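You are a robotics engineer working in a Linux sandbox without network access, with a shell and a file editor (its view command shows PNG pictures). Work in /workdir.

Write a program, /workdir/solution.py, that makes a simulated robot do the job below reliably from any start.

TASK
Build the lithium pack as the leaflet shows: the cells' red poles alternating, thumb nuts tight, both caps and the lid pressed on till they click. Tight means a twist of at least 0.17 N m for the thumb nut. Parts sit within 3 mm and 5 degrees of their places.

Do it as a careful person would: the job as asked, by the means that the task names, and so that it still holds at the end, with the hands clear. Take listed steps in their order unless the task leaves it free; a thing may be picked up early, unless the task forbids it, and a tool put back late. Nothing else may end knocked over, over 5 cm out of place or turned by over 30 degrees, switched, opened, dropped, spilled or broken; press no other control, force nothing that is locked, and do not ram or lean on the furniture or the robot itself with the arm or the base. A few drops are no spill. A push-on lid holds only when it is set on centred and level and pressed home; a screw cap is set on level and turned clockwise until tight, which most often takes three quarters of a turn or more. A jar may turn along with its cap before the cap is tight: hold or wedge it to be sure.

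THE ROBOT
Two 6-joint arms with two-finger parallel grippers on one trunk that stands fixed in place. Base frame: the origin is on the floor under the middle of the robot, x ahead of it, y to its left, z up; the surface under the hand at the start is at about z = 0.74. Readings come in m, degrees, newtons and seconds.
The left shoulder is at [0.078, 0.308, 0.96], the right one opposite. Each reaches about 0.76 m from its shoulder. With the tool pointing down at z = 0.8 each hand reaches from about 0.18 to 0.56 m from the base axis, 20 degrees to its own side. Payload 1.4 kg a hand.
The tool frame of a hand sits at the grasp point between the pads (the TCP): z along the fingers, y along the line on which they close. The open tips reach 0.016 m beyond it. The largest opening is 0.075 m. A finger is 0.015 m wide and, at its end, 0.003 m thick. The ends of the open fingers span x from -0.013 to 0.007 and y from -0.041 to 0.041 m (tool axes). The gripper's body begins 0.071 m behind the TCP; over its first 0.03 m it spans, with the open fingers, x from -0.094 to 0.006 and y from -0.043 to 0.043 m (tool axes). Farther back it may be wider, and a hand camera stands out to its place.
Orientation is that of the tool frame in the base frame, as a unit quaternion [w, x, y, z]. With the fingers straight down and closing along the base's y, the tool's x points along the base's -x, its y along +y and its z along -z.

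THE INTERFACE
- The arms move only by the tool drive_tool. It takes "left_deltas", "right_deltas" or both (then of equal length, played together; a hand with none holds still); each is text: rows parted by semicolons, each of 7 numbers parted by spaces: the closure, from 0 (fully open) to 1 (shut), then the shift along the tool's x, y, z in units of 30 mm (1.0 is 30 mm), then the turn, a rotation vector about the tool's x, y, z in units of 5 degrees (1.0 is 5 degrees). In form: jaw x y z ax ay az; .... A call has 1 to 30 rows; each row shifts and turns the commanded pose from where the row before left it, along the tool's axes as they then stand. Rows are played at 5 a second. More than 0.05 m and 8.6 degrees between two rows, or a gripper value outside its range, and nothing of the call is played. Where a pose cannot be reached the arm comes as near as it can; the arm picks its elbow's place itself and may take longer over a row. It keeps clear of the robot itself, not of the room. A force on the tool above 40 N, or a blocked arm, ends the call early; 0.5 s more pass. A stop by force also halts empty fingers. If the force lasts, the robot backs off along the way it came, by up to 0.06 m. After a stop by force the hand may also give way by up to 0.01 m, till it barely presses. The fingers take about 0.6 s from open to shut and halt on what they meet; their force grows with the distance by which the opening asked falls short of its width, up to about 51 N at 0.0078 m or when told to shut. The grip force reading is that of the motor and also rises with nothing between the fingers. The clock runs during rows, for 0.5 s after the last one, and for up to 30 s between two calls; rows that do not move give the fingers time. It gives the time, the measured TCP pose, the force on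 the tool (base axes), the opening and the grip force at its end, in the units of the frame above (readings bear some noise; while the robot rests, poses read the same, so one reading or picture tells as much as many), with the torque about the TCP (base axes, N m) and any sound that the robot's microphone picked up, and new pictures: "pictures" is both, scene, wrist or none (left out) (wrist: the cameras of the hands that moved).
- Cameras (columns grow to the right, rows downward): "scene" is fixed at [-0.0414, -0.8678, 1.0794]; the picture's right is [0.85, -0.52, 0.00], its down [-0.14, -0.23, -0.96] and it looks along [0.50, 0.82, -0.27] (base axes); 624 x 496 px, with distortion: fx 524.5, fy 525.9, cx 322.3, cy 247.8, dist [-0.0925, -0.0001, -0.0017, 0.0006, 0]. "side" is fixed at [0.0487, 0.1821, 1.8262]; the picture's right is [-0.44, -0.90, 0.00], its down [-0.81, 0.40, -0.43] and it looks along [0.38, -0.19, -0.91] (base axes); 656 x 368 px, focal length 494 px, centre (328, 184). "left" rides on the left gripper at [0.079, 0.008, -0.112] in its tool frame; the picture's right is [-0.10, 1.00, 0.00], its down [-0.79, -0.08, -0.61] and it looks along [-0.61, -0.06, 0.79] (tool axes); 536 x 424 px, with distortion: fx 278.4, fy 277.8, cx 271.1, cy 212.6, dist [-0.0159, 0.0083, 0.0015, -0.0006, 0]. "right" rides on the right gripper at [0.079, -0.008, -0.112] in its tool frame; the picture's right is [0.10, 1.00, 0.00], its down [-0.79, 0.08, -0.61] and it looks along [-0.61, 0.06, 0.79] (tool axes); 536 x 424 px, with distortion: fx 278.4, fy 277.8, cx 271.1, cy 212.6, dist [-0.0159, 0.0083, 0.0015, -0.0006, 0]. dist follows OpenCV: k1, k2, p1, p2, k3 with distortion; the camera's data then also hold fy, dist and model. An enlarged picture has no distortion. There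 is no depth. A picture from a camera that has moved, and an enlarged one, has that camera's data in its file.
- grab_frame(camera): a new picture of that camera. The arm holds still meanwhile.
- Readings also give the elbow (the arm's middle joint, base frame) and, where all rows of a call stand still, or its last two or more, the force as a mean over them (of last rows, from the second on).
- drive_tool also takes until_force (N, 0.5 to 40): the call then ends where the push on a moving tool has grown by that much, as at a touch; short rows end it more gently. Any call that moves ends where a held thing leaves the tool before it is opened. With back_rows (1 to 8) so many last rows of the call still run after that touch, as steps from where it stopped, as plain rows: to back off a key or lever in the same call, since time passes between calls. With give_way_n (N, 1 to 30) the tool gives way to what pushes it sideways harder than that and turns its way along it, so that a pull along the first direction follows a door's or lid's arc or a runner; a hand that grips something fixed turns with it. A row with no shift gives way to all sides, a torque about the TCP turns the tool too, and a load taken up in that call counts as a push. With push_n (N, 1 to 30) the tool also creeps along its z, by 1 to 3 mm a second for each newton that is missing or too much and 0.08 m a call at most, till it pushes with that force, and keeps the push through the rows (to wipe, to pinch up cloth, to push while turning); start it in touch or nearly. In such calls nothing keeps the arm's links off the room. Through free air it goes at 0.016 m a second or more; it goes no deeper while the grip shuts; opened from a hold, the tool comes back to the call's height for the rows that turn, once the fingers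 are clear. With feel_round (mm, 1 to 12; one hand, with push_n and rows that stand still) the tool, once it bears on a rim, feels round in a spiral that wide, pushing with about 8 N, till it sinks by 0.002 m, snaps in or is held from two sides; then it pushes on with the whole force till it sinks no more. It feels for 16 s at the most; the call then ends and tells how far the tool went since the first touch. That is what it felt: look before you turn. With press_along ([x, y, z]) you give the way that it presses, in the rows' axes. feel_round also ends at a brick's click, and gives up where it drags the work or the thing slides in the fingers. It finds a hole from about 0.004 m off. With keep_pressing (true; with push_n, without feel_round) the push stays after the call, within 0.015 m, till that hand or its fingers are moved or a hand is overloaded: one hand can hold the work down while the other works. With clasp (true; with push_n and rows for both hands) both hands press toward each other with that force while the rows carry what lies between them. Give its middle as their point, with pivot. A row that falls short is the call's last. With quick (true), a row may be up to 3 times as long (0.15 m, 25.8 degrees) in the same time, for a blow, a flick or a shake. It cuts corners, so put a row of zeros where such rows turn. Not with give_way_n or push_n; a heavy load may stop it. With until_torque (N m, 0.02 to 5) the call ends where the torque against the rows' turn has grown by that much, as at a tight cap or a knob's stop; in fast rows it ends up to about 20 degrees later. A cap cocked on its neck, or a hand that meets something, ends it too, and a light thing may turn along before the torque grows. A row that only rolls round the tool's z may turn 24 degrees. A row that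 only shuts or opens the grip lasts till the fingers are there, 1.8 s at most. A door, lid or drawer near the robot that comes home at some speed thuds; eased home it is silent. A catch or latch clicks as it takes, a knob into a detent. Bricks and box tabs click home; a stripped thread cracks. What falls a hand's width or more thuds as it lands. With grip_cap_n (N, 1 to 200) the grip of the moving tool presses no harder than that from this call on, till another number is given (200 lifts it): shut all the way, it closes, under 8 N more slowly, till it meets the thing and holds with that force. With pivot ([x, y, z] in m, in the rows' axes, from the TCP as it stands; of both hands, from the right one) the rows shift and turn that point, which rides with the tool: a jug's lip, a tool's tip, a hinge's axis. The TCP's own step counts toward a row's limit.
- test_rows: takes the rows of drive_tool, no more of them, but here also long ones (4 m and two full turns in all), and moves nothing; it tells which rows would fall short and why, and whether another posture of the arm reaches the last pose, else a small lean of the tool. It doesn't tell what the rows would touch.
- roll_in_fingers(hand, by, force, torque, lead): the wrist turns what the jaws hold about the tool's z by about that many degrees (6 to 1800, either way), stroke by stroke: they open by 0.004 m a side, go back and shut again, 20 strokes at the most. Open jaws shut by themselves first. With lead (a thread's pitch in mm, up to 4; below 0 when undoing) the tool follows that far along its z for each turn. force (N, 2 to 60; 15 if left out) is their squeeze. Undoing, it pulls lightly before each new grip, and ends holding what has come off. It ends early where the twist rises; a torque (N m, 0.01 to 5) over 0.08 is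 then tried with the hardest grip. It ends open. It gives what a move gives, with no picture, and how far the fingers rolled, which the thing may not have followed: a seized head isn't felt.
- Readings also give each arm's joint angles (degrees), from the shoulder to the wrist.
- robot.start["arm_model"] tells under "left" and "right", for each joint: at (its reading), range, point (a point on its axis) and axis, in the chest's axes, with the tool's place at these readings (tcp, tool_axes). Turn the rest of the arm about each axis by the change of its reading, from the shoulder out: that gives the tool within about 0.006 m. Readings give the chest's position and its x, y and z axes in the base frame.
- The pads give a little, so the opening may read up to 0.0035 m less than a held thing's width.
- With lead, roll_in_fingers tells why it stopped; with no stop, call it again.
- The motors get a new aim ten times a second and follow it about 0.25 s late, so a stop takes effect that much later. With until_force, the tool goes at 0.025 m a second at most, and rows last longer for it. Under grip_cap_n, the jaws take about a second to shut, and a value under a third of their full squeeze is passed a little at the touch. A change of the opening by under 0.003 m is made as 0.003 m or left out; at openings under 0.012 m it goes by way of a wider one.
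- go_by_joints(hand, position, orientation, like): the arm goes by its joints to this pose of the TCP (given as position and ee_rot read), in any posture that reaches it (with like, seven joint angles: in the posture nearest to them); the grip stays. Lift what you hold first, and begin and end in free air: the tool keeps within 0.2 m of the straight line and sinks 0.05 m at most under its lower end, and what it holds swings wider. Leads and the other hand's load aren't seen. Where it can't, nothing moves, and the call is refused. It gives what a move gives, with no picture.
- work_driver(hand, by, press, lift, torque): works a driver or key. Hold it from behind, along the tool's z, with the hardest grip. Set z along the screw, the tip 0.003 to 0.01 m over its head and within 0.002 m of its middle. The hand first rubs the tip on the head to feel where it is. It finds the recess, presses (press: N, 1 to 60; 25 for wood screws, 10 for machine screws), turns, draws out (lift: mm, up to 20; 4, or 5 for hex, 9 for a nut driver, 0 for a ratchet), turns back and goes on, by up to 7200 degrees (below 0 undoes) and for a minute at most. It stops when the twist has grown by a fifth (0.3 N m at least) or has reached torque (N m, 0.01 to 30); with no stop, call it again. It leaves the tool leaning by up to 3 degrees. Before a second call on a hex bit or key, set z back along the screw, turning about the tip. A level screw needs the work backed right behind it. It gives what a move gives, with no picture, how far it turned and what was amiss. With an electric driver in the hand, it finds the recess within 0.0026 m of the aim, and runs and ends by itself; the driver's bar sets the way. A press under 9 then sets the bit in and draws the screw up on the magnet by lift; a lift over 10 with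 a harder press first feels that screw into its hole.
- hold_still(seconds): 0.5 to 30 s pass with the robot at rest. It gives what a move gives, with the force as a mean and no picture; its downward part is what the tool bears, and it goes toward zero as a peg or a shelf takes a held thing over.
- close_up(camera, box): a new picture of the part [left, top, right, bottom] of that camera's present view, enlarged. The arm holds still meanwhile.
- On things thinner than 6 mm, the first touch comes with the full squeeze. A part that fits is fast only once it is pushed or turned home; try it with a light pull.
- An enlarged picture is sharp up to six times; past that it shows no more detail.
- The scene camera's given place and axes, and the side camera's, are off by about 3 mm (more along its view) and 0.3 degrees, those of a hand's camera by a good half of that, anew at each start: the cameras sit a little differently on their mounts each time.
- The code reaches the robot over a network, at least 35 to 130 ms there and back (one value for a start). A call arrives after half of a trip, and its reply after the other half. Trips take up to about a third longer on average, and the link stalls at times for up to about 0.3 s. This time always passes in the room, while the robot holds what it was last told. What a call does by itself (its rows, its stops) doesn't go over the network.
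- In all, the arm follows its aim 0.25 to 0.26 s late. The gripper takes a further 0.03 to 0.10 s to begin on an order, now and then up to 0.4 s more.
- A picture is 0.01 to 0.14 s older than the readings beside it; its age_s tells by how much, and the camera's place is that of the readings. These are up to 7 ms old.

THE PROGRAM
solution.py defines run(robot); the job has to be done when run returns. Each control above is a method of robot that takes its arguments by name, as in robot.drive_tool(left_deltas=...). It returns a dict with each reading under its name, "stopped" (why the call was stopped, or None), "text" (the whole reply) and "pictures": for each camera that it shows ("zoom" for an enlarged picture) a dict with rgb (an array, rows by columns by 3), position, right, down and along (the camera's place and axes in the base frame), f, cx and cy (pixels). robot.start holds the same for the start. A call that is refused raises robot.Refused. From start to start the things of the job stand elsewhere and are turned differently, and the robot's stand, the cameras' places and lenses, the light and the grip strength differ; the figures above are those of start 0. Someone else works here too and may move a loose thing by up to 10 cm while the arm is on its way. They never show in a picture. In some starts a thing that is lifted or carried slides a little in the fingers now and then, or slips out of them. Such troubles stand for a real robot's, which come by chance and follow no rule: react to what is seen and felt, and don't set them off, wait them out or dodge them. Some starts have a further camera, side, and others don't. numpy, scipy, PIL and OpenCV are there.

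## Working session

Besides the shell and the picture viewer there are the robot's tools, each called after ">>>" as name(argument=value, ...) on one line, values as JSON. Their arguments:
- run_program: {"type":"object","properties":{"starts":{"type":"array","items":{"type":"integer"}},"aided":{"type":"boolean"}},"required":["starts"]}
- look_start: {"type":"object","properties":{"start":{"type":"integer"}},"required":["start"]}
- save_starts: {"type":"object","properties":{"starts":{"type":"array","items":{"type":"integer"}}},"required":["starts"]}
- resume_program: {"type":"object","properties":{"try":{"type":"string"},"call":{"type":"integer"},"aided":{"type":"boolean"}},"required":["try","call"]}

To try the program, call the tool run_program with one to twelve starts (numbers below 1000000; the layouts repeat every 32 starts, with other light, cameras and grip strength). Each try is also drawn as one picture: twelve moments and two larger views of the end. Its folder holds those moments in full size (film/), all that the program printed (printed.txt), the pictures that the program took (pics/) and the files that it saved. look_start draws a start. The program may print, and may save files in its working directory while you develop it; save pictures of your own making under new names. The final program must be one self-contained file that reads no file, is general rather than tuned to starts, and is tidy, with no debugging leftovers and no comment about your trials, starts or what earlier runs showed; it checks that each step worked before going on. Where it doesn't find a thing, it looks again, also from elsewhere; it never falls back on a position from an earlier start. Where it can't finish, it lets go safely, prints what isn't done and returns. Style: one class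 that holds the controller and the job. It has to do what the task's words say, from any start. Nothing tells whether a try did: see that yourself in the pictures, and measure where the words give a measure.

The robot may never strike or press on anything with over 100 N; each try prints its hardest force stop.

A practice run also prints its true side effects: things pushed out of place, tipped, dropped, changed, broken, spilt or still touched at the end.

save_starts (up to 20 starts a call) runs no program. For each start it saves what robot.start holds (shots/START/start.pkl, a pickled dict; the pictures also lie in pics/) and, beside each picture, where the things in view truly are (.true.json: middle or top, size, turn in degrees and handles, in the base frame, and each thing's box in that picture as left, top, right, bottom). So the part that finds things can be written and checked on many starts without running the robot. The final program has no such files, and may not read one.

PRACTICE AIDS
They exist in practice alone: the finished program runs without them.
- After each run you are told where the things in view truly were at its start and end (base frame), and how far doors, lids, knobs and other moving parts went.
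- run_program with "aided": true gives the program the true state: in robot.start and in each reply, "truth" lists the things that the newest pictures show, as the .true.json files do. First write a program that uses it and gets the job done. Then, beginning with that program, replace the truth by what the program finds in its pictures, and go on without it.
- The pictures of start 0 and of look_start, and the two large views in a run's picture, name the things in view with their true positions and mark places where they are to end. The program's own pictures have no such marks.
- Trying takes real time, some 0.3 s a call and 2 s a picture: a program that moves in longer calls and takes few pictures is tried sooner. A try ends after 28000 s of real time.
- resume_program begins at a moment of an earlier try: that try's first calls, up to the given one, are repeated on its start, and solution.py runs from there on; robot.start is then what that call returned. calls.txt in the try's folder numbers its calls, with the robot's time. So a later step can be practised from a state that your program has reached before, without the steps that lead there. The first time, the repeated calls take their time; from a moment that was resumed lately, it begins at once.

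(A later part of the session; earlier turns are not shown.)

View /workdir/tmp/c.png

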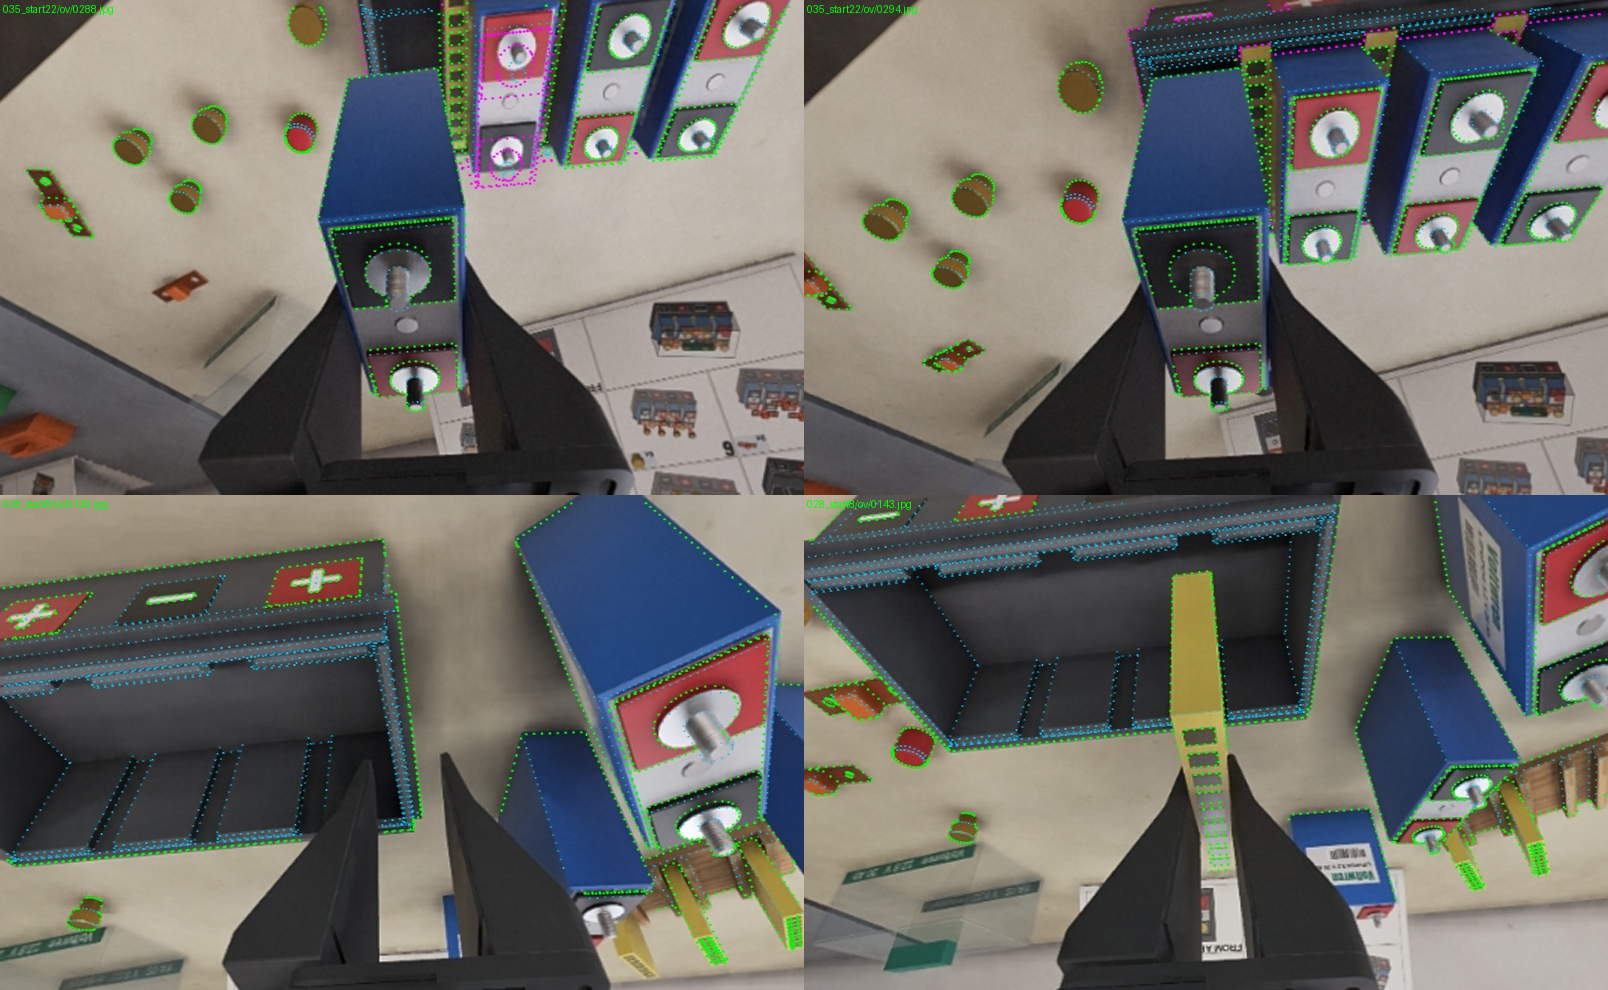

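```bash
cd /workdir; wc -l src/*.py; cat src/60_class.py
```

```text
   136 src/10_head.py
    42 src/20_colour.py
   194 src/30_shapes.py
    95 src/35_job.py
   128 src/40_picture.py
   546 src/60_class.py
   179 src/70_motion.py
   229 src/75_plan.py
   411 src/80_job.py
     3 src/90_run.py
  1963 total
# ---------------------------------------------------------------- the controller and the job

ON_TABLE, MISFIT = scatter(0, 0, 0.25, 0.1, 0.1, 0), scatter(0.3, 0.3, 0.6, 0.25, 0.25, 0.25)
# How a thing may have moved unseen: in the fingers, on another thing, on the table.
SLIDE, JOG, PUSH = scatter(3, 3, 5, 4, 4, 4), scatter(2, 2, 3, 2, 2, 3), scatter(7, 7, 0, 0, 0, 7)
OFFSETS, PLAY, SAG, STAND, MOUNT = (slice(k, k + 6) for k in range(0, 30, 6))
ARM_ERRORS = np.r_[np.array([0.3, 0.5, 0.35, 4, 1.3, 3.2, 0.06, 0.08, 0.05, 0.08, 0.08, 0.1, 0, 0.02, 0.05, 0.08, 0.17, 0]) * DEG,
                   np.sqrt(np.diag(scatter(20, 6, 4, 0.17, 0.55, 0.28))), np.sqrt(np.diag(scatter(1.3, 1.3, 2.2, 0.2, 0.2, 0.2)))]
USUAL_SAG, USUAL_STAND = np.array([[0, 0.08, 0.07, 0.7, 1.06, 0], [0, 0, 0, 0, -0.88, 0]]) * DEG
BACKLASH = np.array([0.12, 0, 0, 0, 0.05, 0.02]) * DEG
# Viewpoints of the left hand (x, y, z, yaw, outward tilt); the right hand's are mirrored.
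VIEWPOINTS = [(0.25, 0.10, 1.00, -10, -8), (0.33, 0.11, 1.00, -20, 14), (0.34, 0.27, 0.98, -100, 0), (0.38, 0.38, 1.00, 10, 16),
              (0.33, 0.27, 0.98, 80, 0), (0.25, 0.42, 1.00, 25, -8)]
PARKED = (0.20, 0.50, 1.00, 50, 0)
by_cost = attrgetter("cost")


class PackBuilder:
    def __init__(self, robot):
        self.robot = robot
        self.shapes = {kind: assemble(solids) for kind, solids in SOLIDS.items()}
        self.skins = {kind: skin(solids) for kind, solids in SOLIDS.items()}
        self.hands = [self.new_hand(name, number) for number, name in enumerate(("left", "right"))]
        kinds = [kind for kind, count in STOCK.items() for _ in range(count)]
        self.things = [Record(name=f"{kind} {k}", kind=kind, parent=None, pose=np.eye(4), known=False, lost=False, trace=None, misses=0,
                              columns=slice(60 + 6 * k, 66 + 6 * k)) for k, kind in enumerate(kinds)]
        self.case, self.rack = self.things[:2]
        self.body = Record(name="body", kind="body", parent=None, pose=np.eye(4))
        self.covariance = np.zeros((60 + 6 * len(kinds),) * 2)
        self.seats = [Record(name=f"{kind} at ({x}, {y})", kind=kind, pose=planar(x * MM, y * MM, z * MM, yaw * DEG),
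                             part=None, fast=False, done=False) for kind, x, y, z, yaw in LEAFLET]
        self.table, self.clicked, self.tried, self.dice = None, False, [], np.random.default_rng(0)
        self.doubt_arms()

    def new_hand(self, name, number):
        start = self.robot.start
        points = np.array(start["arm_model"][name]["point"]) + start["chest position"]
        hand = Record(name=name, side=1 - 2 * number, base=np.r_[points[0, :2], points[1, 2]], parent=None, held=None,
                      columns=slice(30 * number, 30 * number + 30), errors=np.zeros(30), lash=np.zeros(6), trim=np.zeros(6), weight=0.0,
                      aim=self.reading(start, name), opening=start[name + "_opening"], jaw=0.0, white=None,
                      posture=start[name + "_joint angles"], adrift=False)
        hand.mount = inv(hand.aim) @ self.picture_pose(start["pictures"][name])
        hand.joints = hand.wanted = joints_for(hand.base, hand.aim)
        return hand

    @staticmethod
    def reading(reply, name):
        return rigid(reply[name + "_position"], Rotation.from_quat(np.roll(reply[name + "_ee_rot"], -1)).as_rotvec())

    @staticmethod
    def picture_pose(picture):
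        axes = np.c_[picture["right"], picture["down"], picture["along"]]
        return rigid(picture["position"], Rotation.from_matrix(axes).as_rotvec())

    def of_kind(self, kind):
        return [thing for thing in self.things if thing.kind == kind]

    # ------------------------------------------------------------ the filter

    def doubt_arms(self):
        """Starts the arms' errors afresh: large in each joint, but small at the tool in a usual pose."""
        self.covariance[:] = 0
        for hand in self.hands:
            hand.errors[:] = 0
            hand.errors[SAG], hand.errors[STAND] = USUAL_SAG, USUAL_STAND
            self.covariance[hand.columns, hand.columns] = np.diag(ARM_ERRORS**2)
            now, hand.joints = hand.joints, joints_for(hand.base, rigid(hand.base + [0.32, 0, -0.1]) @ DOWN)
            self.refresh(hand)
            rows = (adjoint(inv(hand.pose)) @ hand.jacobian)[:3]
            shared = self.covariance @ rows.T
            self.covariance -= shared @ solve(rows @ shared + np.eye(3) * (2 * MM)**2, shared.T)
            self.joints_now(hand, now)

    def loads(self, hand, joints):
        """The torques on the joints from the arm itself, and from what the hand bears."""
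        frames = chain(hand.base, joints)
        middle = apply(hand.held.pose, np.array([[0, 0, 0.05]])) if hand.held else np.zeros((1, 3))
        return own_torques(frames), torques(frames, apply(frames[..., 6, :, :], middle)[..., 0, :], hand.weight)

    def bend(self, hand, joints):
        """By how much the true joint angles exceed their readings."""
        return hand.errors[OFFSETS] + hand.errors[PLAY] + hand.lash + hand.errors[SAG] * sum(self.loads(hand, joints))

    @staticmethod
    def stand(hand):
        return rigid(hand.base) @ motion(hand.errors[STAND]) @ rigid(-hand.base)

    def refresh(self, hand):
        """Works out the true tool and camera poses, and how they depend on the arm's errors."""
        frames = self.stand(hand) @ chain(hand.base, hand.joints + self.bend(hand, hand.joints))
        hand.pose, hand.camera = frames[6], frames[6] @ hand.mount @ motion(hand.errors[MOUNT])
        axes = (frames[:6, :3, :3] @ AXES[..., None])[..., 0]
        screws = np.c_[np.cross(frames[:6, :3, 3], axes), axes].T
        hand.jacobian = np.zeros((6, len(self.covariance)))
        hand.jacobian[:, hand.columns][:, :24] = np.c_[screws, screws, screws * sum(self.loads(hand, hand.joints)),
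                                                       adjoint(rigid(hand.base))]

    def joints_now(self, hand, joints):
        """Takes in new joint readings; the play in the joints is the less known the more they moved."""
        moved = abs(joints - hand.joints)
        kept = np.exp(-moved.sum() / 0.6 - moved / (1.0 * DEG))
        columns = np.arange(len(self.covariance))[hand.columns][PLAY]
        hand.errors[PLAY] *= kept
        self.covariance[columns] *= kept[:, None]
        self.covariance[:, columns] *= kept
        self.covariance[columns, columns] += (1 - kept**2) * ARM_ERRORS[PLAY]**2
        hand.lash = np.clip(hand.lash + hand.joints - joints, -BACKLASH, BACKLASH)
        hand.joints = joints
        self.refresh(hand)

    def world(self, thing):
        return self.world(thing.parent) @ thing.pose if thing.parent else thing.pose

    def jacobian(self, thing):
        """How a thing's place in the world depends on the filter's state."""
        if hasattr(thing, "jacobian"):
            return thing.jacobian
        rows = self.jacobian(thing.parent).copy() if thing.parent else np.zeros((6, len(self.covariance)))
        if thing.columns:
            rows[:, thing.columns] = adjoint(self.world(thing))
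        return rows

    def attach(self, thing, parent, pose, spread):
        """Gives a thing a new parent (the table, a hand, the rack or the case) and pose on it."""
        thing.parent, thing.pose, thing.known, thing.misses = parent, pose, True, 0
        self.covariance[thing.columns] = self.covariance[:, thing.columns] = 0
        self.loosen(thing, spread)

    def hand_over(self, thing, parent, ideal, kept, spread, frame=np.eye(4)):
        """Passes a thing to a new parent.  Seen at a frame on it, only the kept parts of its offset from an ideal pose remain."""
        place = self.world(thing) @ frame
        offset = twist(inv((self.world(parent) if parent else np.eye(4)) @ ideal @ frame) @ place) * kept
        change = np.eye(len(self.covariance))
        change[thing.columns] = (adjoint(frame) @ np.diag(kept) @ adjoint(inv(place))
                                 @ (self.jacobian(thing) - (self.jacobian(parent) if parent else 0)))
        self.covariance = change @ self.covariance @ change.T
        thing.parent, thing.pose = parent, ideal @ frame @ motion(offset) @ inv(frame)
        self.loosen(thing, adjoint(frame) @ spread @ adjoint(frame).T)

    def loosen(self, thing, spread):
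        self.covariance[thing.columns, thing.columns] += free_motions(thing.kind, spread)

    def foresee(self, hand, thing):
        """A thing's pose in the camera, with its dependence on the state."""
        rows = self.jacobian(thing) - hand.jacobian
        rows[:, hand.columns][:, MOUNT] -= adjoint(hand.camera)
        return inv(hand.camera) @ self.world(thing), adjoint(inv(self.world(thing))) @ rows

    def correct(self, rows, fit):
        """Updates the whole state by one thing's fit."""
        shared = self.covariance @ rows.T
        gain = shared @ inv(np.eye(6) + fit.information @ rows @ shared)
        change = gain @ fit.pull
        self.covariance -= gain @ fit.information @ shared.T
        self.covariance = (self.covariance + self.covariance.T) / 2
        for thing in self.things:
            thing.pose = thing.pose @ motion(change[thing.columns])
        for hand in self.hands:
            hand.errors += change[hand.columns]
            self.refresh(hand)

    def touch(self, part, excess):
        """Takes in that a held part stands on the pack, lower by an excess than it was thought to be."""
        if abs(excess) > 2 * MM:
            self.loosen(part, own_axes(self.world(part), SLIDE) / 4)
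        information = np.outer(np.r_[Z, 0, 0, 0], np.r_[Z, 0, 0, 0]) / MM**2
        self.correct(adjoint(inv(self.world(part))) @ (self.jacobian(part) - self.jacobian(self.case)),
                     Record(information=information, pull=-excess * information[2]))

    # ------------------------------------------------------------ seeing

    def take_picture(self, hand, box=None):
        if box is None:
            picture = self.robot.grab_frame(camera=hand.name)["pictures"][hand.name]
        else:
            picture = self.robot.close_up(camera=hand.name, box=[int(v) for v in box])["pictures"]["zoom"]
        return self.develop(hand, picture)

    def develop(self, hand, picture):
        rgb, lens = picture["rgb"], np.array([picture["f"], picture.get("fy", picture["f"]), picture["cx"] - 0.5, picture["cy"] - 0.5])
        if "dist" in picture:
            matrix = np.array([[lens[0], 0, lens[2]], [0, lens[1], lens[3]], [0, 0, 1]])
            rgb = cv2.undistort(rgb, matrix, np.array(picture["dist"], float))
        return Record(hand=hand, lens=lens, rgb=rgb.astype(np.float32), raw=rgb, opening=hand.opening, seen=[],
                      whole=(np.zeros(2, int), np.array(rgb.shape[1::-1])),
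                      joints=joints_for(hand.base, self.picture_pose(picture) @ inv(hand.mount)))

    def prepare(self, view):
        """Sorts a picture's colours and masks out the gripper."""
        hand = view.hand
        self.joints_now(hand, view.joints)
        view.shades = shades(view.raw, hand.white)
        view.gripper = assemble(gripper_solids(view.opening))
        items = [(view.gripper, inv(hand.camera) @ hand.pose)] + self.items(view, [hand.held] if hand.held else [])
        view.blocked = self.widen(render(view.lens, view.whole, items).owner == 0, 3 + view.lens[0] / 280)

    @staticmethod
    def widen(mask, pixels):
        return cv2.dilate(mask.astype(np.uint8), np.ones((2 * int(pixels) + 1,) * 2, np.uint8)) > 0

    def items(self, view, things):
        return [(self.shapes[thing.kind], inv(view.hand.camera) @ self.world(thing)) for thing in things]

    def others(self, thing=None):
        """The known things but for this one and what rides on it."""
        return [t for t in self.things if t.known and t is not thing and (thing is None or t.parent is not thing)]

    def riders(self, thing):
        return [t for t in self.things if t.parent is thing]

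    def surface(self, thing, company):
        """The skin of a thing together with that of others, in its axes, less what they cover of each other."""
        members = [(other.kind, inv(self.world(thing)) @ self.world(other)) for other in [thing] + company]
        points = np.vstack([np.c_[apply(pose, self.skins[kind][:, :3]), self.skins[kind][:, 3:6] @ pose[:3, :3].T, self.skins[kind][:, 6:]]
                            for kind, pose in members])
        for kind, pose in members * bool(company):
            ahead = apply(inv(pose), points[:, :3] + np.multiply.outer((0.005, 0.017), points[:, 3:6])) / MM
            for dx, dy, z0, z1, x, y in BOXES[kind]:
                bare = (abs(ahead - (x, y, (z0 + z1) / 2)) > np.array([dx, dy, z1 - z0]) / 2).any(2).all(0)
                points, ahead = points[bare], ahead[:, bare]
        return points

    def marks(self, view, thing, pose, reach):
        """The outline of a thing at a pose, as far as nothing hides it."""
        if thing.kind == "fingers":
            shape, around, blocked = view.gripper, [], np.zeros_like(view.blocked)
            blocked[int(view.lens[3]) + 25:] = True
        else:
            shape, blocked = self.shapes[thing.kind], view.blocked
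            around = [(self.shapes[t.kind], pose @ t.pose) for t in self.riders(thing)] + self.items(view, self.others(thing) + [self.body])
        pixels = project(view.lens, apply(pose, shape.corners))
        low, high = np.clip([pixels.min(0) - 7 - reach, pixels.max(0) + 8 + reach], 1, view.whole[1] - 1).astype(int)
        if (high - low).min() < 12:
            return None
        scene = render(view.lens, (low, high), [(shape, pose)] + around, 2 if view.lens[0] < 500 else 1)
        marks = outline(view, shape, pose, scene, blocked, reach)
        marks.pose = pose
        return marks if marks.sharp.sum() >= 6 else None

    def align(self, view, thing, guess, spread, step, reach):
        """Fits a thing's edges to the picture, starting a small motion away from its guessed pose."""
        marks, size = None, np.diag([1, 1, 1] + [0.7 * norm(np.ptp(self.shapes.get(thing.kind, view.gripper).corners, axis=0))] * 3)
        for reach in [r for r in (36, 24, 16, 10, 6) if r < 1.3 * reach] + [4, 3]:
            pose = guess @ motion(step)
            if marks is None or norm(size @ twist(inv(marks.pose) @ pose)) * view.lens[0] > 2.5 * pose[2, 3] or reach == 4 < marks.reach / 2:
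                marks = self.marks(view, thing, pose, reach)
                if marks is None:
                    return None
                marks.reach = reach
            target, found = find_edges(view, marks, pose, reach)
            for _ in range(3):
                pose = guess @ motion(step)
                seen = apply(pose, marks.points)
< truncated lines 266-321 >
...p.outer(depth, depth) + scatter(0, 0, 0, 4, 4, 0))
        self.correct(rows, best.fit)
        view.seen.append(thing)
        return True

    def register(self, view):
        """Where the camera's place is in doubt, finds it roughly by all the things that stand."""
        things = [thing for thing in self.others() if thing.parent not in self.hands]
        sights = [(agreement(view, self.skins[t.kind], self.foresee(view.hand, t)[0], view.blocked)[1], t) for t in things]
        sights = [t for covered, t in sorted(sights, key=lambda sight: -sight[0]) if covered > 50]
        if len(sights) > 1:
            guess, rows = self.foresee(view.hand, sights[0])
            spread, points = rows @ self.covariance @ rows.T, self.surface(sights[0], sights[1:])
            if np.trace(spread[:3, :3]) > (5 * MM)**2:
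                step = best_step(lambda steps: agreement(view, points, guess @ motion(steps), view.blocked)[0], 2 * spread, 700)
                information = inv(scatter(4, 4, 4, 1.5, 1.5, 1.5))
                self.correct(rows, Record(information=information, pull=information @ step))

    def register_pack(self, view):
        """Finds a pack that was pushed.  As its bays look alike, it also tries the places whole bays away."""
        guess, points = self.foresee(view.hand, self.case)[0], self.surface(self.case, self.riders(self.case))[::2]

        def merit(poses):
            return agreement(view, points, guess @ poses, view.blocked)[0] * np.exp(-norm(poses[..., :3, 3], axis=-1) / 0.3)

        found = motion(best_step(lambda steps: merit(motion(steps)), scatter(40, 40, 0, 0, 0, 15), 1500))
        found = [pose @ motion(best_step(lambda steps: merit(pose @ motion(steps)), PUSH / 2, 100))
                 for pose in [np.eye(4), *found @ planar(np.array([0, -50, 50, -100, 100]) * MM, 0)]]
        self.case.pose = self.case.pose @ max(found, key=merit)
        self.loosen(self.case, PUSH / 4)

    def track_fingers(self, view):
        """The open fingers show how the camera sits on the hand."""
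        fingers = Record(name="fingers", kind="fingers", parent=view.hand, pose=np.eye(4), columns=None)
        guess, rows = self.foresee(view.hand, fingers)
        fit = self.align(view, fingers, guess, 3 * rows @ self.covariance @ rows.T, np.zeros(6), 9)
        if fit and fit.quality > 0.5:
            self.correct(rows, blurred(fit, scatter(0.8, 0.8, 0.8, 1, 1, 1)))

    def discover(self, view, thing, farthest=0.82):
        """Searches the picture's unexplained part for a thing whose place is not known."""
        paints, sign, radius = (LOST_SIGNS if thing.lost else SIGNS)[thing.kind]
        paints, pitch, last = list(map(PAINTS.index, paints.split())), max(4, radius / 5) * MM, thing.pose
        nearest = 0.13 if self.table is None else self.table[0, 0] - 0.03
        spots = np.stack(np.meshgrid(np.arange(nearest, farthest, pitch), np.arange(-0.72, 0.72, pitch), TABLE + sign[2] * MM), -1)[:, :, 0]
        hidden = self.hidden(view, thing, False, paints if thing.lost else range(len(PAINTS)))
        seen = apply(inv(view.hand.camera), spots)
        shade, inside = pick(np.where(hidden, -1, view.shades), project(view.lens, seen))
        near = np.any([norm(spots[..., :2] - hand.base[:2], axis=2) < 0.74 for hand in self.hands], 0) & (norm(seen, axis=2) < 0.62)
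        likeness = LIKENESS[shade][..., paints].max(-1) * (inside & (shade >= 0) & near)
        patch = np.subtract(*(cv2.GaussianBlur(likeness, (0, 0), radius * MM / pitch * k) for k in (0.5, 1.6)))
        peaks = np.argwhere((patch > 0.15) & (patch == cv2.dilate(patch, np.ones((7, 7)))))
        for row, column in sorted(peaks, key=lambda peak: -patch[tuple(peak)])[:6]:
            finds, places = [], list(self.places(view, thing, spots[row, column], hidden))
            for pose, spread in places + [(last, 4 * PUSH + ON_TABLE)] * (thing is self.case and thing.trace is not None):
                if thing in (self.case, self.rack) and np.cos(heading(pose) - heading(last)) < 0:
                    pose = pose @ planar(0, 0, 0, np.pi)
                self.attach(thing, None, pose, spread)
                if thing.kind in ("case", "cell") and not self.riders(thing):
                    self.face(thing, [view])
                guess, rows = self.foresee(view.hand, thing)
                reach = view.lens[0] / (9 if thing is self.case else 30)
                fit = self.align(view, thing, guess, rows @ self.covariance @ rows.T, np.zeros(6), reach)
                if fit and fit.count >= 20 and self.plausible(view, thing, fit):
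                    finds.append(Record(cost=fit.length * (0.6 - fit.quality), pose=thing.pose, spread=spread, rows=rows, fit=fit))
            if finds:
                best = min(finds, key=by_cost)
                self.attach(thing, None, best.pose, best.spread)
                self.correct(best.rows, best.fit)
                for rider in self.riders(thing):
                    rider.known = True
                view.seen.append(thing)
                return True
        thing.pose, thing.known = last, False
        return False

    def find_seated(self, view, thing):
        """A lost part may have dropped into the seat that is being filled."""
        seat, last = min(self.seats, key=attrgetter("done")), thing.pose
        if thing.lost and seat.kind == thing.kind and not seat.part and self.case.known:
            self.attach(thing, self.case, self.goal(seat), JOG / 2)
            guess, rows = self.foresee(view.hand, thing)
            fit = self.align(view, thing, guess, rows @ self.covariance @ rows.T, np.zeros(6), 6)
            if fit and fit.count >= 20 and min(fit.quality, fit.weakest + 0.1) > 0.75:
                self.correct(rows, fit)
                seat.part, thing.lost = thing, False
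                return True
            thing.pose, thing.parent, thing.known = last, None, False
        return False

    def places(self, view, thing, spot, hidden):
        """The poses at which a thing fills a patch seen towards a spot.  A lost part may rest in any way, also on other things."""
        _, sign, radius = (LOST_SIGNS if thing.lost else SIGNS)[thing.kind]
        eye, points = view.hand.camera[:3, 3], self.surface(thing, self.riders(thing))
        decks = [other for other in self.others(thing) if thing.lost and other.kind in DECKS]
        for rest, deck in product(GRIPS[thing.kind].rests if thing.lost else [np.eye(4)], [None] + decks):
            middle = apply(rest, np.array([sign]) * MM)[0]
            level = self.world(deck)[2, 3] + DECKS[deck.kind] * MM if deck else TABLE
            origin, rest = rigid(eye + (spot - eye) * (eye[2] - level - middle[2]) / (eye[2] - spot[2])), rigid(-middle) @ rest
            if deck and apart(thing.kind, origin @ rest, deck.kind, self.world(deck)) > MM:
                continue
            ground = scatter(0, 0, 4, 6, 6, 0) if deck else ON_TABLE
            roam = scatter(radius / 2, radius / 2, 0, 0, 0, 120 * (thing.kind not in ROUND or abs(rest[2, 2]) < 0.5)) + ground * bool(deck)
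            seen = inv(view.hand.camera) @ origin
            step = motion(best_step(lambda steps: agreement(view, points, seen @ motion(steps) @ rest, hidden)[0], roam, 900))
            merit, covered, whole = agreement(view, points, seen @ step @ rest, hidden)
            if covered > 0.6 * whole and merit > 0.15 * covered:
                for yaw in (0, 180, 90, -90)[:1 if abs(rest[2, 2]) > 0.5 else 4 if thing.kind in ROUND else 2]:
                    pose = origin @ step @ planar(0, 0, 0, yaw * DEG) @ rest
                    yield pose, own_axes(pose, scatter(15, 15, 0, 0, 0, 15) + ground)

    def plausible(self, view, thing, fit):
        """Whether a fit counts as a find.  A small part has bare table round it, which its drawing on the leaflet has not."""
        if thing.kind not in SMALL:
            return fit.quality > 0.6 and fit.weakest > 0.4
        middle = planar(*footprint(thing.kind, view.hand.camera @ fit.pose)[0], TABLE, np.arange(40) * 9 * DEG)
        ring = apply(inv(view.hand.camera) @ middle, np.array([[0.016, 0, 0], [0.022, 0, 0]]))
        shade, inside = pick(np.where(self.hidden(view, None, False), -1, view.shades), project(view.lens, ring))
        shade = shade[inside & (shade >= 0)]
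        grounds = [0] if self.world(thing)[0, 3] > 0.53 else [0, PAINTS.index("white")]
        bare = LIKENESS[shade][:, grounds].max(1).mean() > 0.65 - 0.15 * thing.lost if len(shade) > 15 else thing.lost
        return bare and fit.quality > 0.75 - 0.1 * thing.lost - 0.1 * (view.lens[0] > 500)

    def forget(self, thing):
        """Gives up a thing's place; after the survey, a light part counts as lost and may have toppled."""
        thing.pose, thing.parent, thing.known = self.world(thing), None, False
        if not thing.lost:
            thing.trace = thing.pose[:2, 3]
        thing.lost = thing.kind in TOPPLING and self.table is not None
        for seat in self.seats:
            if seat.part is thing:
                seat.part, seat.fast, seat.done = None, False, False

    def evidence(self, view, thing, missed):
        """By how many those seen of a thing and its riders outnumber those that should show and do not."""
        return sum((t in view.seen) - (t in missed) for t in [thing] + self.riders(thing))

    def study(self, view, farthest=0.82):
        """Follows the known things in a picture and searches it for the missing ones."""
        self.prepare(view)
        self.register(view)
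        for thing in self.others():
            if thing.kind in SMALL and not thing.parent and self.clearance(thing.pose[None], CORE, [thing])[0] < -0.004:
                self.forget(thing)
        missed = [thing for thing in self.others()[::-1] if self.track(view, thing) is False]
        if self.case.known and self.evidence(view, self.case, missed) < -1:
            pack = [self.case] + self.riders(self.case)
            self.register_pack(view)
            view.seen = [thing for thing in view.seen if thing not in pack]
            missed = [thing for thing in missed if thing not in pack] + [thing for thing in pack if self.track(view, thing) is False]
        for thing in self.others():
            evidence = self.evidence(view, thing, missed)
            thing.misses = 0 if evidence > 0 else thing.misses + (evidence < 0)
            if thing.misses > 1 and not thing.parent and (thing is not self.rack or self.riders(thing)):
                self.forget(thing)
        for kind in STOCK:
            for thing in sorted(self.of_kind(kind), key=attrgetter("lost"), reverse=True):
                if not thing.known and not thing.parent and not self.discover(view, thing, farthest) and not self.find_seated(view, thing):
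                    break
        return view

    def look(self, hand):
        """Takes and studies a picture.  How a lost part rests is told from an enlarged one."""
        view = self.study(self.take_picture(hand))
        for thing in [thing for thing in view.seen if thing.lost]:
            pixels, size = project(view.lens, apply(self.foresee(hand, thing)[0], self.shapes[thing.kind].corners)), view.whole[1]
            half = size * np.clip(1.2 * (np.ptp(pixels, axis=0) / size).max(), 0.12, 0.5)
            middle = np.clip(pixels.mean(0), half, size - half)
            enlarged = self.take_picture(hand, np.r_[middle - half, middle + half])
            self.forget(thing)
            self.prepare(enlarged)
            thing.lost = not self.discover(enlarged, thing)
        return view

    def face(self, thing, views):
        """Turns the model of the case or of a cell so that its red marks lie where the pictures show them."""
        marks, votes = self.skins[thing.kind][self.skins[thing.kind][:, 7] == PAINTS.index("red")], np.zeros(2)
        for view in views:
            self.prepare(view)
            both = inv(view.hand.camera) @ thing.pose @ planar(0, 0, 0, np.array([0, np.pi]))
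            votes += agreement(view, marks, both, self.hidden(view, thing, True))[0]
        if votes[1] > votes[0] + 15:
            thing.pose = thing.pose @ planar(0, 0, 0, np.pi)
            self.covariance[thing.columns] *= np.tile([-1, -1, 1], 2)[:, None]
            self.covariance[:, thing.columns] *= np.tile([-1, -1, 1], 2)

    def map_table(self, views):
        """The usable table top: from its near edge, where it gets bright, as far as things stand on it."""
        ahead = np.arange(0.12, 0.4, 0.002)
        spots = np.stack(np.meshgrid(ahead, np.linspace(-0.35, 0.35, 71), TABLE), -1)[:, :, 0]
        sums = np.zeros((2, len(ahead)))
        for view in views:
            self.prepare(view)
            light = (view.raw[..., 1] / view.hand.white[1]) * ~self.hidden(view, None, False)
            light, inside = pick(light, project(view.lens, apply(inv(view.hand.camera), spots)))
            sums += (np.minimum(light, 0.8) * inside).sum(0), (inside & (light > 0)).sum(0)
        light = np.where(sums[1] > 3, sums[0] / (sums[1] + 1e-9), 0.4)
        edge, sideways = ahead[6 + (light[6:] - light[:-6]).argmax()], [self.world(thing)[1, 3] for thing in self.others()]
        self.table = np.array([[max(edge + 0.01, 0.175), min(sideways)], [edge + 0.38, max(sideways)]])

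    def survey(self):
        """Pictures the table from both hands, learns the arms' errors and finds all parts."""
        views = []
        for hand in self.hands:
            self.park(hand)
        for hand in self.hands:
            for viewpoint in VIEWPOINTS:
                self.travel(hand, self.viewpoint(hand, *viewpoint))
                views.append(self.take_picture(hand))
            self.park(hand)
        self.make_out(views)
        return views

    def make_out(self, views):
        now = [hand.joints for hand in self.hands]
        for hand in self.hands:
            pixels = np.vstack([view.raw[:170:4, ::4].reshape(-1, 3) for view in views if view.hand is hand]).astype(float)
            pixels = pixels[pixels[:, 0] > pixels[:, 2]]
            hand.white = np.median(pixels[pixels.sum(1) > np.percentile(pixels.sum(1), 55)], 0)
        for x, spacer in zip((-0.055, 0, 0.055), self.of_kind("spacer")):
            spacer.parent, spacer.pose = self.rack, rigid((x, 0, 0.008))
        for _ in range(2):
            self.doubt_arms()
            for thing in self.things:
                thing.known &= thing.kind not in SMALL
                self.loosen(thing, scatter(0.5, 1, 0.3, 0.3, 0.7, 0.5) if thing.parent else scatter(8, 8, 0, 0, 0, 4) + ON_TABLE)
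            for view in views:
                self.prepare(view)
                self.track_fingers(view)
                self.study(view, farthest=0.56)
        for view in views:
            self.study(view)
        if self.case.known:
            self.face(self.case, views)
        self.map_table(views)
        for hand, joints in zip(self.hands, now):
            self.joints_now(hand, joints)
```

```bash
cd /workdir; sed -n 262,325p src/60_class.py; cat src/70_motion.py
```

```text
        close = found & (abs(error) < 0.9 + 0.2 * MM * view.lens[0] / seen[:, 2])
        telling = np.square(slope[:, :3] / norm(slope[:, :3], axis=1)[:, None]) * marks.sharp[:, None]
        fit = Record(pose=guess @ motion(step), information=information, pull=pull, count=marks.sharp.sum(),
                     length=len(np.unique(project(view.lens, seen[marks.sharp]) // 8, axis=0)),
                     quality=close[marks.sharp].mean(), weakest=((close @ telling + 1) / (telling.sum(0) + 1)).min())
        return blurred(fit, scatter(0.1, 0.1, 0.15, 0.15, 0.15, 0.1))

    def hidden(self, view, thing, in_front, paints=range(len(PAINTS))):
        """The pixels that the gripper and the other things' paints take up (all of them, or just those before the thing)."""
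        others = self.others(thing) + [self.body]
        first = [thing] + self.riders(thing) if in_front else []
        scene = render(view.lens, view.whole, self.items(view, first + others), 0.5)
        taken = self.widen((scene.owner >= len(first)) & np.isin(scene.paint, paints), 1).repeat(2, 0).repeat(2, 1)
        return view.blocked | taken[:view.whole[1][1], :view.whole[1][0]]

    def track(self, view, thing):
        """Looks for a known thing where it should be, then round about.  True if seen, None if out of view."""
        guess, rows = self.foresee(view.hand, thing)
        spread, points = rows @ self.covariance @ rows.T, self.surface(thing, self.riders(thing))
        _, covered, whole = agreement(view, points, guess, view.blocked)
        if covered < 0.15 * whole or covered < 60 or guess[2, 3] > 0.7:
            return None
        held, done = thing.parent in self.hands, [seat.done for seat in self.seats if seat.part is thing]
        slack = own_axes(self.world(thing), SLIDE if held else JOG if thing.parent else PUSH)
        rim, best = norm(points[:, :2], axis=1).max(), Record(merit=0.36)
        for added, doubt, sunk in ([(0 * slack, 0, 0)] + [(slack, 0.12, 5 * MM)] * (held or not all(done))
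                                   + [(slack, 0.12, 0)] * (not any(done)) + [(9 * slack, 0.2, 0)] * held):
            if best.merit > (0.75 if sunk else 0.5):
                break
            wide, steps = 3 * spread + free_motions(thing.kind, 0.01 * slack + MISFIT + added), [np.r_[-sunk * self.world(thing)[2, :3], 0, 0, 0]]
            reach = 2 * np.sqrt(np.diag(wide) @ np.repeat([1, rim**2], 3) / 2) * view.lens[0] / guess[2, 3]
            if reach > 12 and not sunk:
                hidden = self.hidden(view, thing, True)
                steps.append(best_step(lambda steps: agreement(view, points, guess @ motion(steps), hidden)[0], wide))
            fits = [fit for fit in (self.align(view, thing, guess, wide, step, min(reach, 9)) for step in steps) if fit and fit.count >= 10]
            if not fits and not doubt:
                return None
            best = max([best] + [Record(merit=min(fit.weakest, fit.quality - 0.09) - doubt, fit=fit, added=added) for fit in fits],
                       key=attrgetter("merit"))
        if not hasattr(best, "fit"):
            _, covered, whole = agreement(view, points, guess, self.hidden(view, thing, True))
            return False if covered > 0.5 * whole and guess[2, 3] < 0.5 else None
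        surprise = solve(np.eye(6) + best.fit.information @ spread, best.fit.pull)
        if surprise @ spread @ surprise > 30:
            self.loosen(thing, best.added if best.added.any() else slack)
        elif held and thing.kind in ROUND:
            depth = np.r_[0.04 * inv(guess)[:3, 3], 0, 0, 0]
            best.fit = blurred(best.fit, np.outer(depth, depth) + scatter(0, 0, 0, 4, 4, 0))
        self.correct(rows, best.fit)
        view.seen.append(thing)
        return True

    def register(self, view):
        """Where the camera's place is in doubt, finds it roughly by all the things that stand."""
        things = [thing for thing in self.others() if thing.parent not in self.hands]
        sights = [(agreement(view, self.skins[t.kind], self.foresee(view.hand, t)[0], view.blocked)[1], t) for t in things]
        sights = [t for covered, t in sorted(sights, key=lambda sight: -sight[0]) if covered > 50]
        if len(sights) > 1:
            guess, rows = self.foresee(view.hand, sights[0])
            spread, points = rows @ self.covariance @ rows.T, self.surface(sights[0], sights[1:])
            if np.trace(spread[:3, :3]) > (5 * MM)**2:
                step = best_step(lambda steps: agreement(view, points, guess @ motion(steps), view.blocked)[0], 2 * spread, 700)
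                information = inv(scatter(4, 4, 4, 1.5, 1.5, 1.5))
                self.correct(rows, Record(information=information, pull=information @ step))

    # ------------------------------------------------------------ moving

    @staticmethod
    def viewpoint(hand, x, y, z, yaw, tilt):
        return planar(x, y * hand.side, z, yaw * DEG * hand.side) @ rigid(turn=-tilt * DEG * Y) @ DOWN

    def reach(self, hand, poses):
        """The joint readings at which the tool truly has these poses."""
        joints = joints_for(hand.base, inv(self.stand(hand)) @ poses)
        return joints - self.bend(hand, joints - hand.errors[OFFSETS])

    def tool_at(self, hand, joints):
        return self.stand(hand) @ chain(hand.base, joints + self.bend(hand, joints))[..., 6, :, :]

    def note(self, hand, reply):
        hand.opening = reply[hand.name + "_opening"]
        self.clicked |= any(sound in str(reply.get("heard")) for sound in ("snap", "click"))
        self.joints_now(hand, joints_for(hand.base, self.reading(reply, hand.name)))
        return reply

    def drive(self, hand, steps, **options):
        """Plays small motions of the commanded pose as rows.  A stop, or a row that falls short, sets the command adrift."""
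        units = np.repeat([30 * MM, 5 * DEG], 3)
        for first in range(0, len(steps), 30):
            rows = ";".join(" ".join(f"{v:.5f}" for v in [hand.jaw, *(step / units)]) for step in steps[first:first + 30])
            reply = self.note(hand, self.robot.drive_tool(**{hand.name + "_deltas": rows}, **options))
            hand.adrift |= bool(reply["stopped"]) or "out of reach" in reply["text"]
            if reply["stopped"]:
                hand.wanted = hand.joints
                if options:
                    break
                raise RuntimeError(reply["stopped"])
            for step in steps[first:first + 30]:
                hand.aim = hand.aim @ motion(step)
        return reply

    def aims(self, hand, joints):
        """What to command for these joint angles, given what load and friction hold the soft joints back."""
        return np.clip(joints + hand.trim - self.loads(hand, joints)[1] / STIFFNESS, *FARTHEST_AIMS)

    def anchor(self, hand):
        """Commands the wanted pose outright, so that the rows go on from a known one."""
        hand.trim, hand.adrift = np.zeros(6), False
        hand.aim = chain(hand.base, self.aims(hand, hand.wanted))[6]
        turn = Rotation.from_matrix(hand.aim[:3, :3]).as_quat()
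        try:
            self.note(hand, self.robot.go_by_joints(hand=hand.name, position=hand.aim[:3, 3].tolist(),
                                                    orientation=np.roll(turn, 1).tolist(), like=list(hand.posture)))
        except self.robot.Refused:
            hand.aim = chain(hand.base, hand.joints)[6]

    def follow(self, hand, path, pace=0.04, **options):
        """Moves through joint angles at so many metres a row."""
        if hand.adrift:
            self.anchor(hand)
        path = np.atleast_2d(path)
        pace = np.broadcast_to(pace, len(path))
        fine = self.between(np.c_[np.vstack([joints_for(hand.base, hand.aim), self.aims(hand, path)]), np.r_[pace[0], pace]], 2 * DEG)
        poses = chain(hand.base, fine)[:, 6]
        turns = Rotation.from_matrix((inv(poses[:-1]) @ poses[1:])[:, :3, :3]).magnitude()
        rows = np.r_[0, np.cumsum(np.maximum(norm(np.diff(poses[:, :3, 3], axis=0), axis=1) / fine[1:, 6], turns / (8.2 * DEG)) + 1e-9)]
        share = np.linspace(0, 1, int(1.25 * rows[-1]) + 2)[1:]
        share -= 0.24 * np.sin(2 * np.pi * share) / (2 * np.pi)
        poses = chain(hand.base, np.stack([np.interp(share * rows[-1], rows, column) for column in fine.T], 1))[:, 6]
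        hand.wanted = path[-1]
        return self.drive(hand, [twist(step) for step in inv(np.r_[[hand.aim], poses[:-1]]) @ poses], **options)

    @staticmethod
    def between(corners, gap):
        """A line through joint angles, filled in."""
        return np.vstack([corners[:1]] + [np.linspace(a, b, int(abs(b - a).max() / gap) + 2)[1:] for a, b in zip(corners, corners[1:])])

    def clearance(self, tools, balls, skip=(), extra=()):
        """The least gap round balls that ride on the tool, at each of its poses."""
        points = apply(tools, balls[:, :3])
        gaps = points[..., 2] - TABLE + 3 * MM
        low, high = points.min((0, 1)) - 0.06, points.max((0, 1)) + 0.06
        for thing in self.others() + [self.body, *extra]:
            for dx, dy, z0, z1, x, y in BOXES[thing.kind] * (thing not in skip and thing.parent not in self.hands):
                pose, half = self.world(thing) @ rigid(np.array([x, y, (z0 + z1) / 2]) * MM), np.array([dx, dy, z1 - z0]) * MM / 2
                extent = abs(pose[:3, :3]) @ half
                if (pose[:3, 3] + extent > low).all() and (pose[:3, 3] - extent < high).all():
                    out = abs((points - pose[:3, 3]) @ pose[:3, :3]) - half
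                    gaps = np.minimum(gaps, norm(np.maximum(out, 0), axis=-1) + np.minimum(out.max(-1), 0))
        return (gaps - balls[:, 3]).min(-1)

    def room(self, hand, tools, balls, skip=(), extra=()):
        """Like clearance, with the wrist's motors as well."""
        wrists = chain(hand.base, joints_for(hand.base, tools))[:, 3]
        return np.minimum(self.clearance(tools, balls, skip, extra), self.clearance(wrists, WRIST, (self.body, *skip), extra))

    def route(self, hand, goal):
        """A clear way to the goal's joint angles, straight or over or round things, with the room along it."""
        ends, dice = np.array([hand.wanted, goal]), np.random.default_rng(0)
        balls, tools = hand_balls(hand.opening), self.tool_at(hand, ends)
        if hand.held:
            balls = np.vstack([balls, np.pad(apply(hand.held.pose, box_points(BOXES[hand.held.kind])), ((0, 0), (0, 1)))])
        room = self.room(hand, tools, balls)
        inward = (hand.base - tools[:, :3, 3]) * [1, 1, 0]
        inward /= norm(inward, axis=1)[:, None]
        detours = [up * Z + back * inward for up, back in sorted(product((0, 0.02, 0.04, 0.07, 0.1, 0.14, 0.19), (0, 0.05, 0.1)), key=sum)]
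        detours += [dice.normal(0.06 * Z, 0.05, (2, 3)) for _ in range(40)]
        ways = []
        for detour in detours:
            vias = np.clip(self.reach(hand, rigid(detour) @ tools), *(LIMITS + [[3 * DEG], [-3 * DEG]]))
            path = self.between([ends[0], *vias, ends[1]], 1.5 * DEG)
            poses = self.tool_at(hand, path)
            away, gaps = norm(poses[:, None, :3, 3] - tools[:, :3, 3], axis=2), self.room(hand, poses, balls)
            aside = norm(poses[:, None, :2, 3] - tools[:, :2, 3], axis=2)
            if (gaps > min(0.008, room.min() - 0.006)).all():
                ways.append(Record(path=path, gaps=gaps, cost=(np.minimum(0.028, (room - 0.003 + 0.1 * away + 0.3 * aside).min(1)) - gaps).max()))
                if ways[-1].cost < 0:
                    break
        if not ways:
            raise RuntimeError(f"no clear way for the {hand.name} hand")
        return min(ways, key=by_cost)

    def travel(self, hand, pose):
        """Goes through free air, slowly where things are near, and checks that the arm got there."""
        way = self.route(hand, np.clip(self.reach(hand, pose), *(LIMITS + [[DEG], [-DEG]])))
        hand.trim = np.zeros(6)
        self.follow(hand, way.path, np.clip(0.6 * way.gaps, 0.014, 0.03 if hand.held else 0.045))
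        drift = twist(inv(chain(hand.base, hand.wanted)[6]) @ chain(hand.base, hand.joints)[6])
        hand.adrift |= norm(drift[:3]) > 0.008 or norm(drift[3:]) > 3 * DEG
        if norm(drift[:3]) > 0.03:
            hand.wanted = hand.joints
            raise RuntimeError(f"the {hand.name} arm fell short")

    def above(self, hand, pose, height):
        """A pose raised by a height, or as far as the arm reaches."""
        poses = rigid(np.linspace(0, height, 12)[:, None] * Z) @ pose
        return poses[np.r_[leeway(self.reach(hand, poses[1:])) > 2 * DEG, False].argmin()]

    def glide(self, hand, pose, pace=0.012):
        """Goes straight to a pose."""
        start = self.tool_at(hand, hand.wanted)
        shares = np.linspace(0, 1, int(norm((pose - start)[:3, 3]) / 0.008) + 2)[1:]
        path = self.reach(hand, blend(start, pose, shares))
        if leeway(path[-1]) < -7 * DEG:
            raise RuntimeError(f"the {hand.name} arm does not reach")
        return self.follow(hand, path, pace)

    @staticmethod
    def near(hand, pose, slack, point):
        """Whether a frame on the tool lies within slack of where it would with the tool at a pose."""
        shift, turn = (hand.pose @ point - pose @ point)[:3, 3], twist(inv(pose) @ hand.pose)[3:]
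        return norm(shift[:2]) < slack and abs(shift[2]) < slack + 1.5 * MM and norm(turn) < 0.6 * DEG + slack / 0.15

    def settle(self, hand, pose, slack, point=np.eye(4), strain=2.5 * DEG):
        """Nudges the tool towards a pose until it is near."""
        for _ in range(5):
            if self.near(hand, pose, slack, point):
                return
            hand.trim = np.clip(hand.trim + 0.7 * (hand.wanted - hand.joints), -strain, strain)
            self.glide(hand, pose)

    def bear(self, hand, weight):
        """Stays in place while the hand takes up a weight, or presses down with a negative one."""
        hand.weight = weight
        return self.follow(hand, hand.wanted, 0.01)

    def relax(self, hand):
        """Takes the strain out of the arm where it is."""
        hand.wanted, hand.trim = hand.joints, np.zeros(6)
        self.bear(hand, 0.0)

    def set_jaws(self, hand, opening):
        hand.jaw = float(np.clip(1 - opening / WIDEST, 0, 1))
        return self.drive(hand, np.zeros((1, 6)))

    def park(self, hand):
        pose = self.viewpoint(hand, *PARKED)
        if norm(hand.pose[:3, 3] - pose[:3, 3]) > 0.03:
            self.travel(hand, pose)

    def employ(self, hand):
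        """Gets the other hand out of this one's way."""
        self.park(self.hands[hand is self.hands[0]])
```

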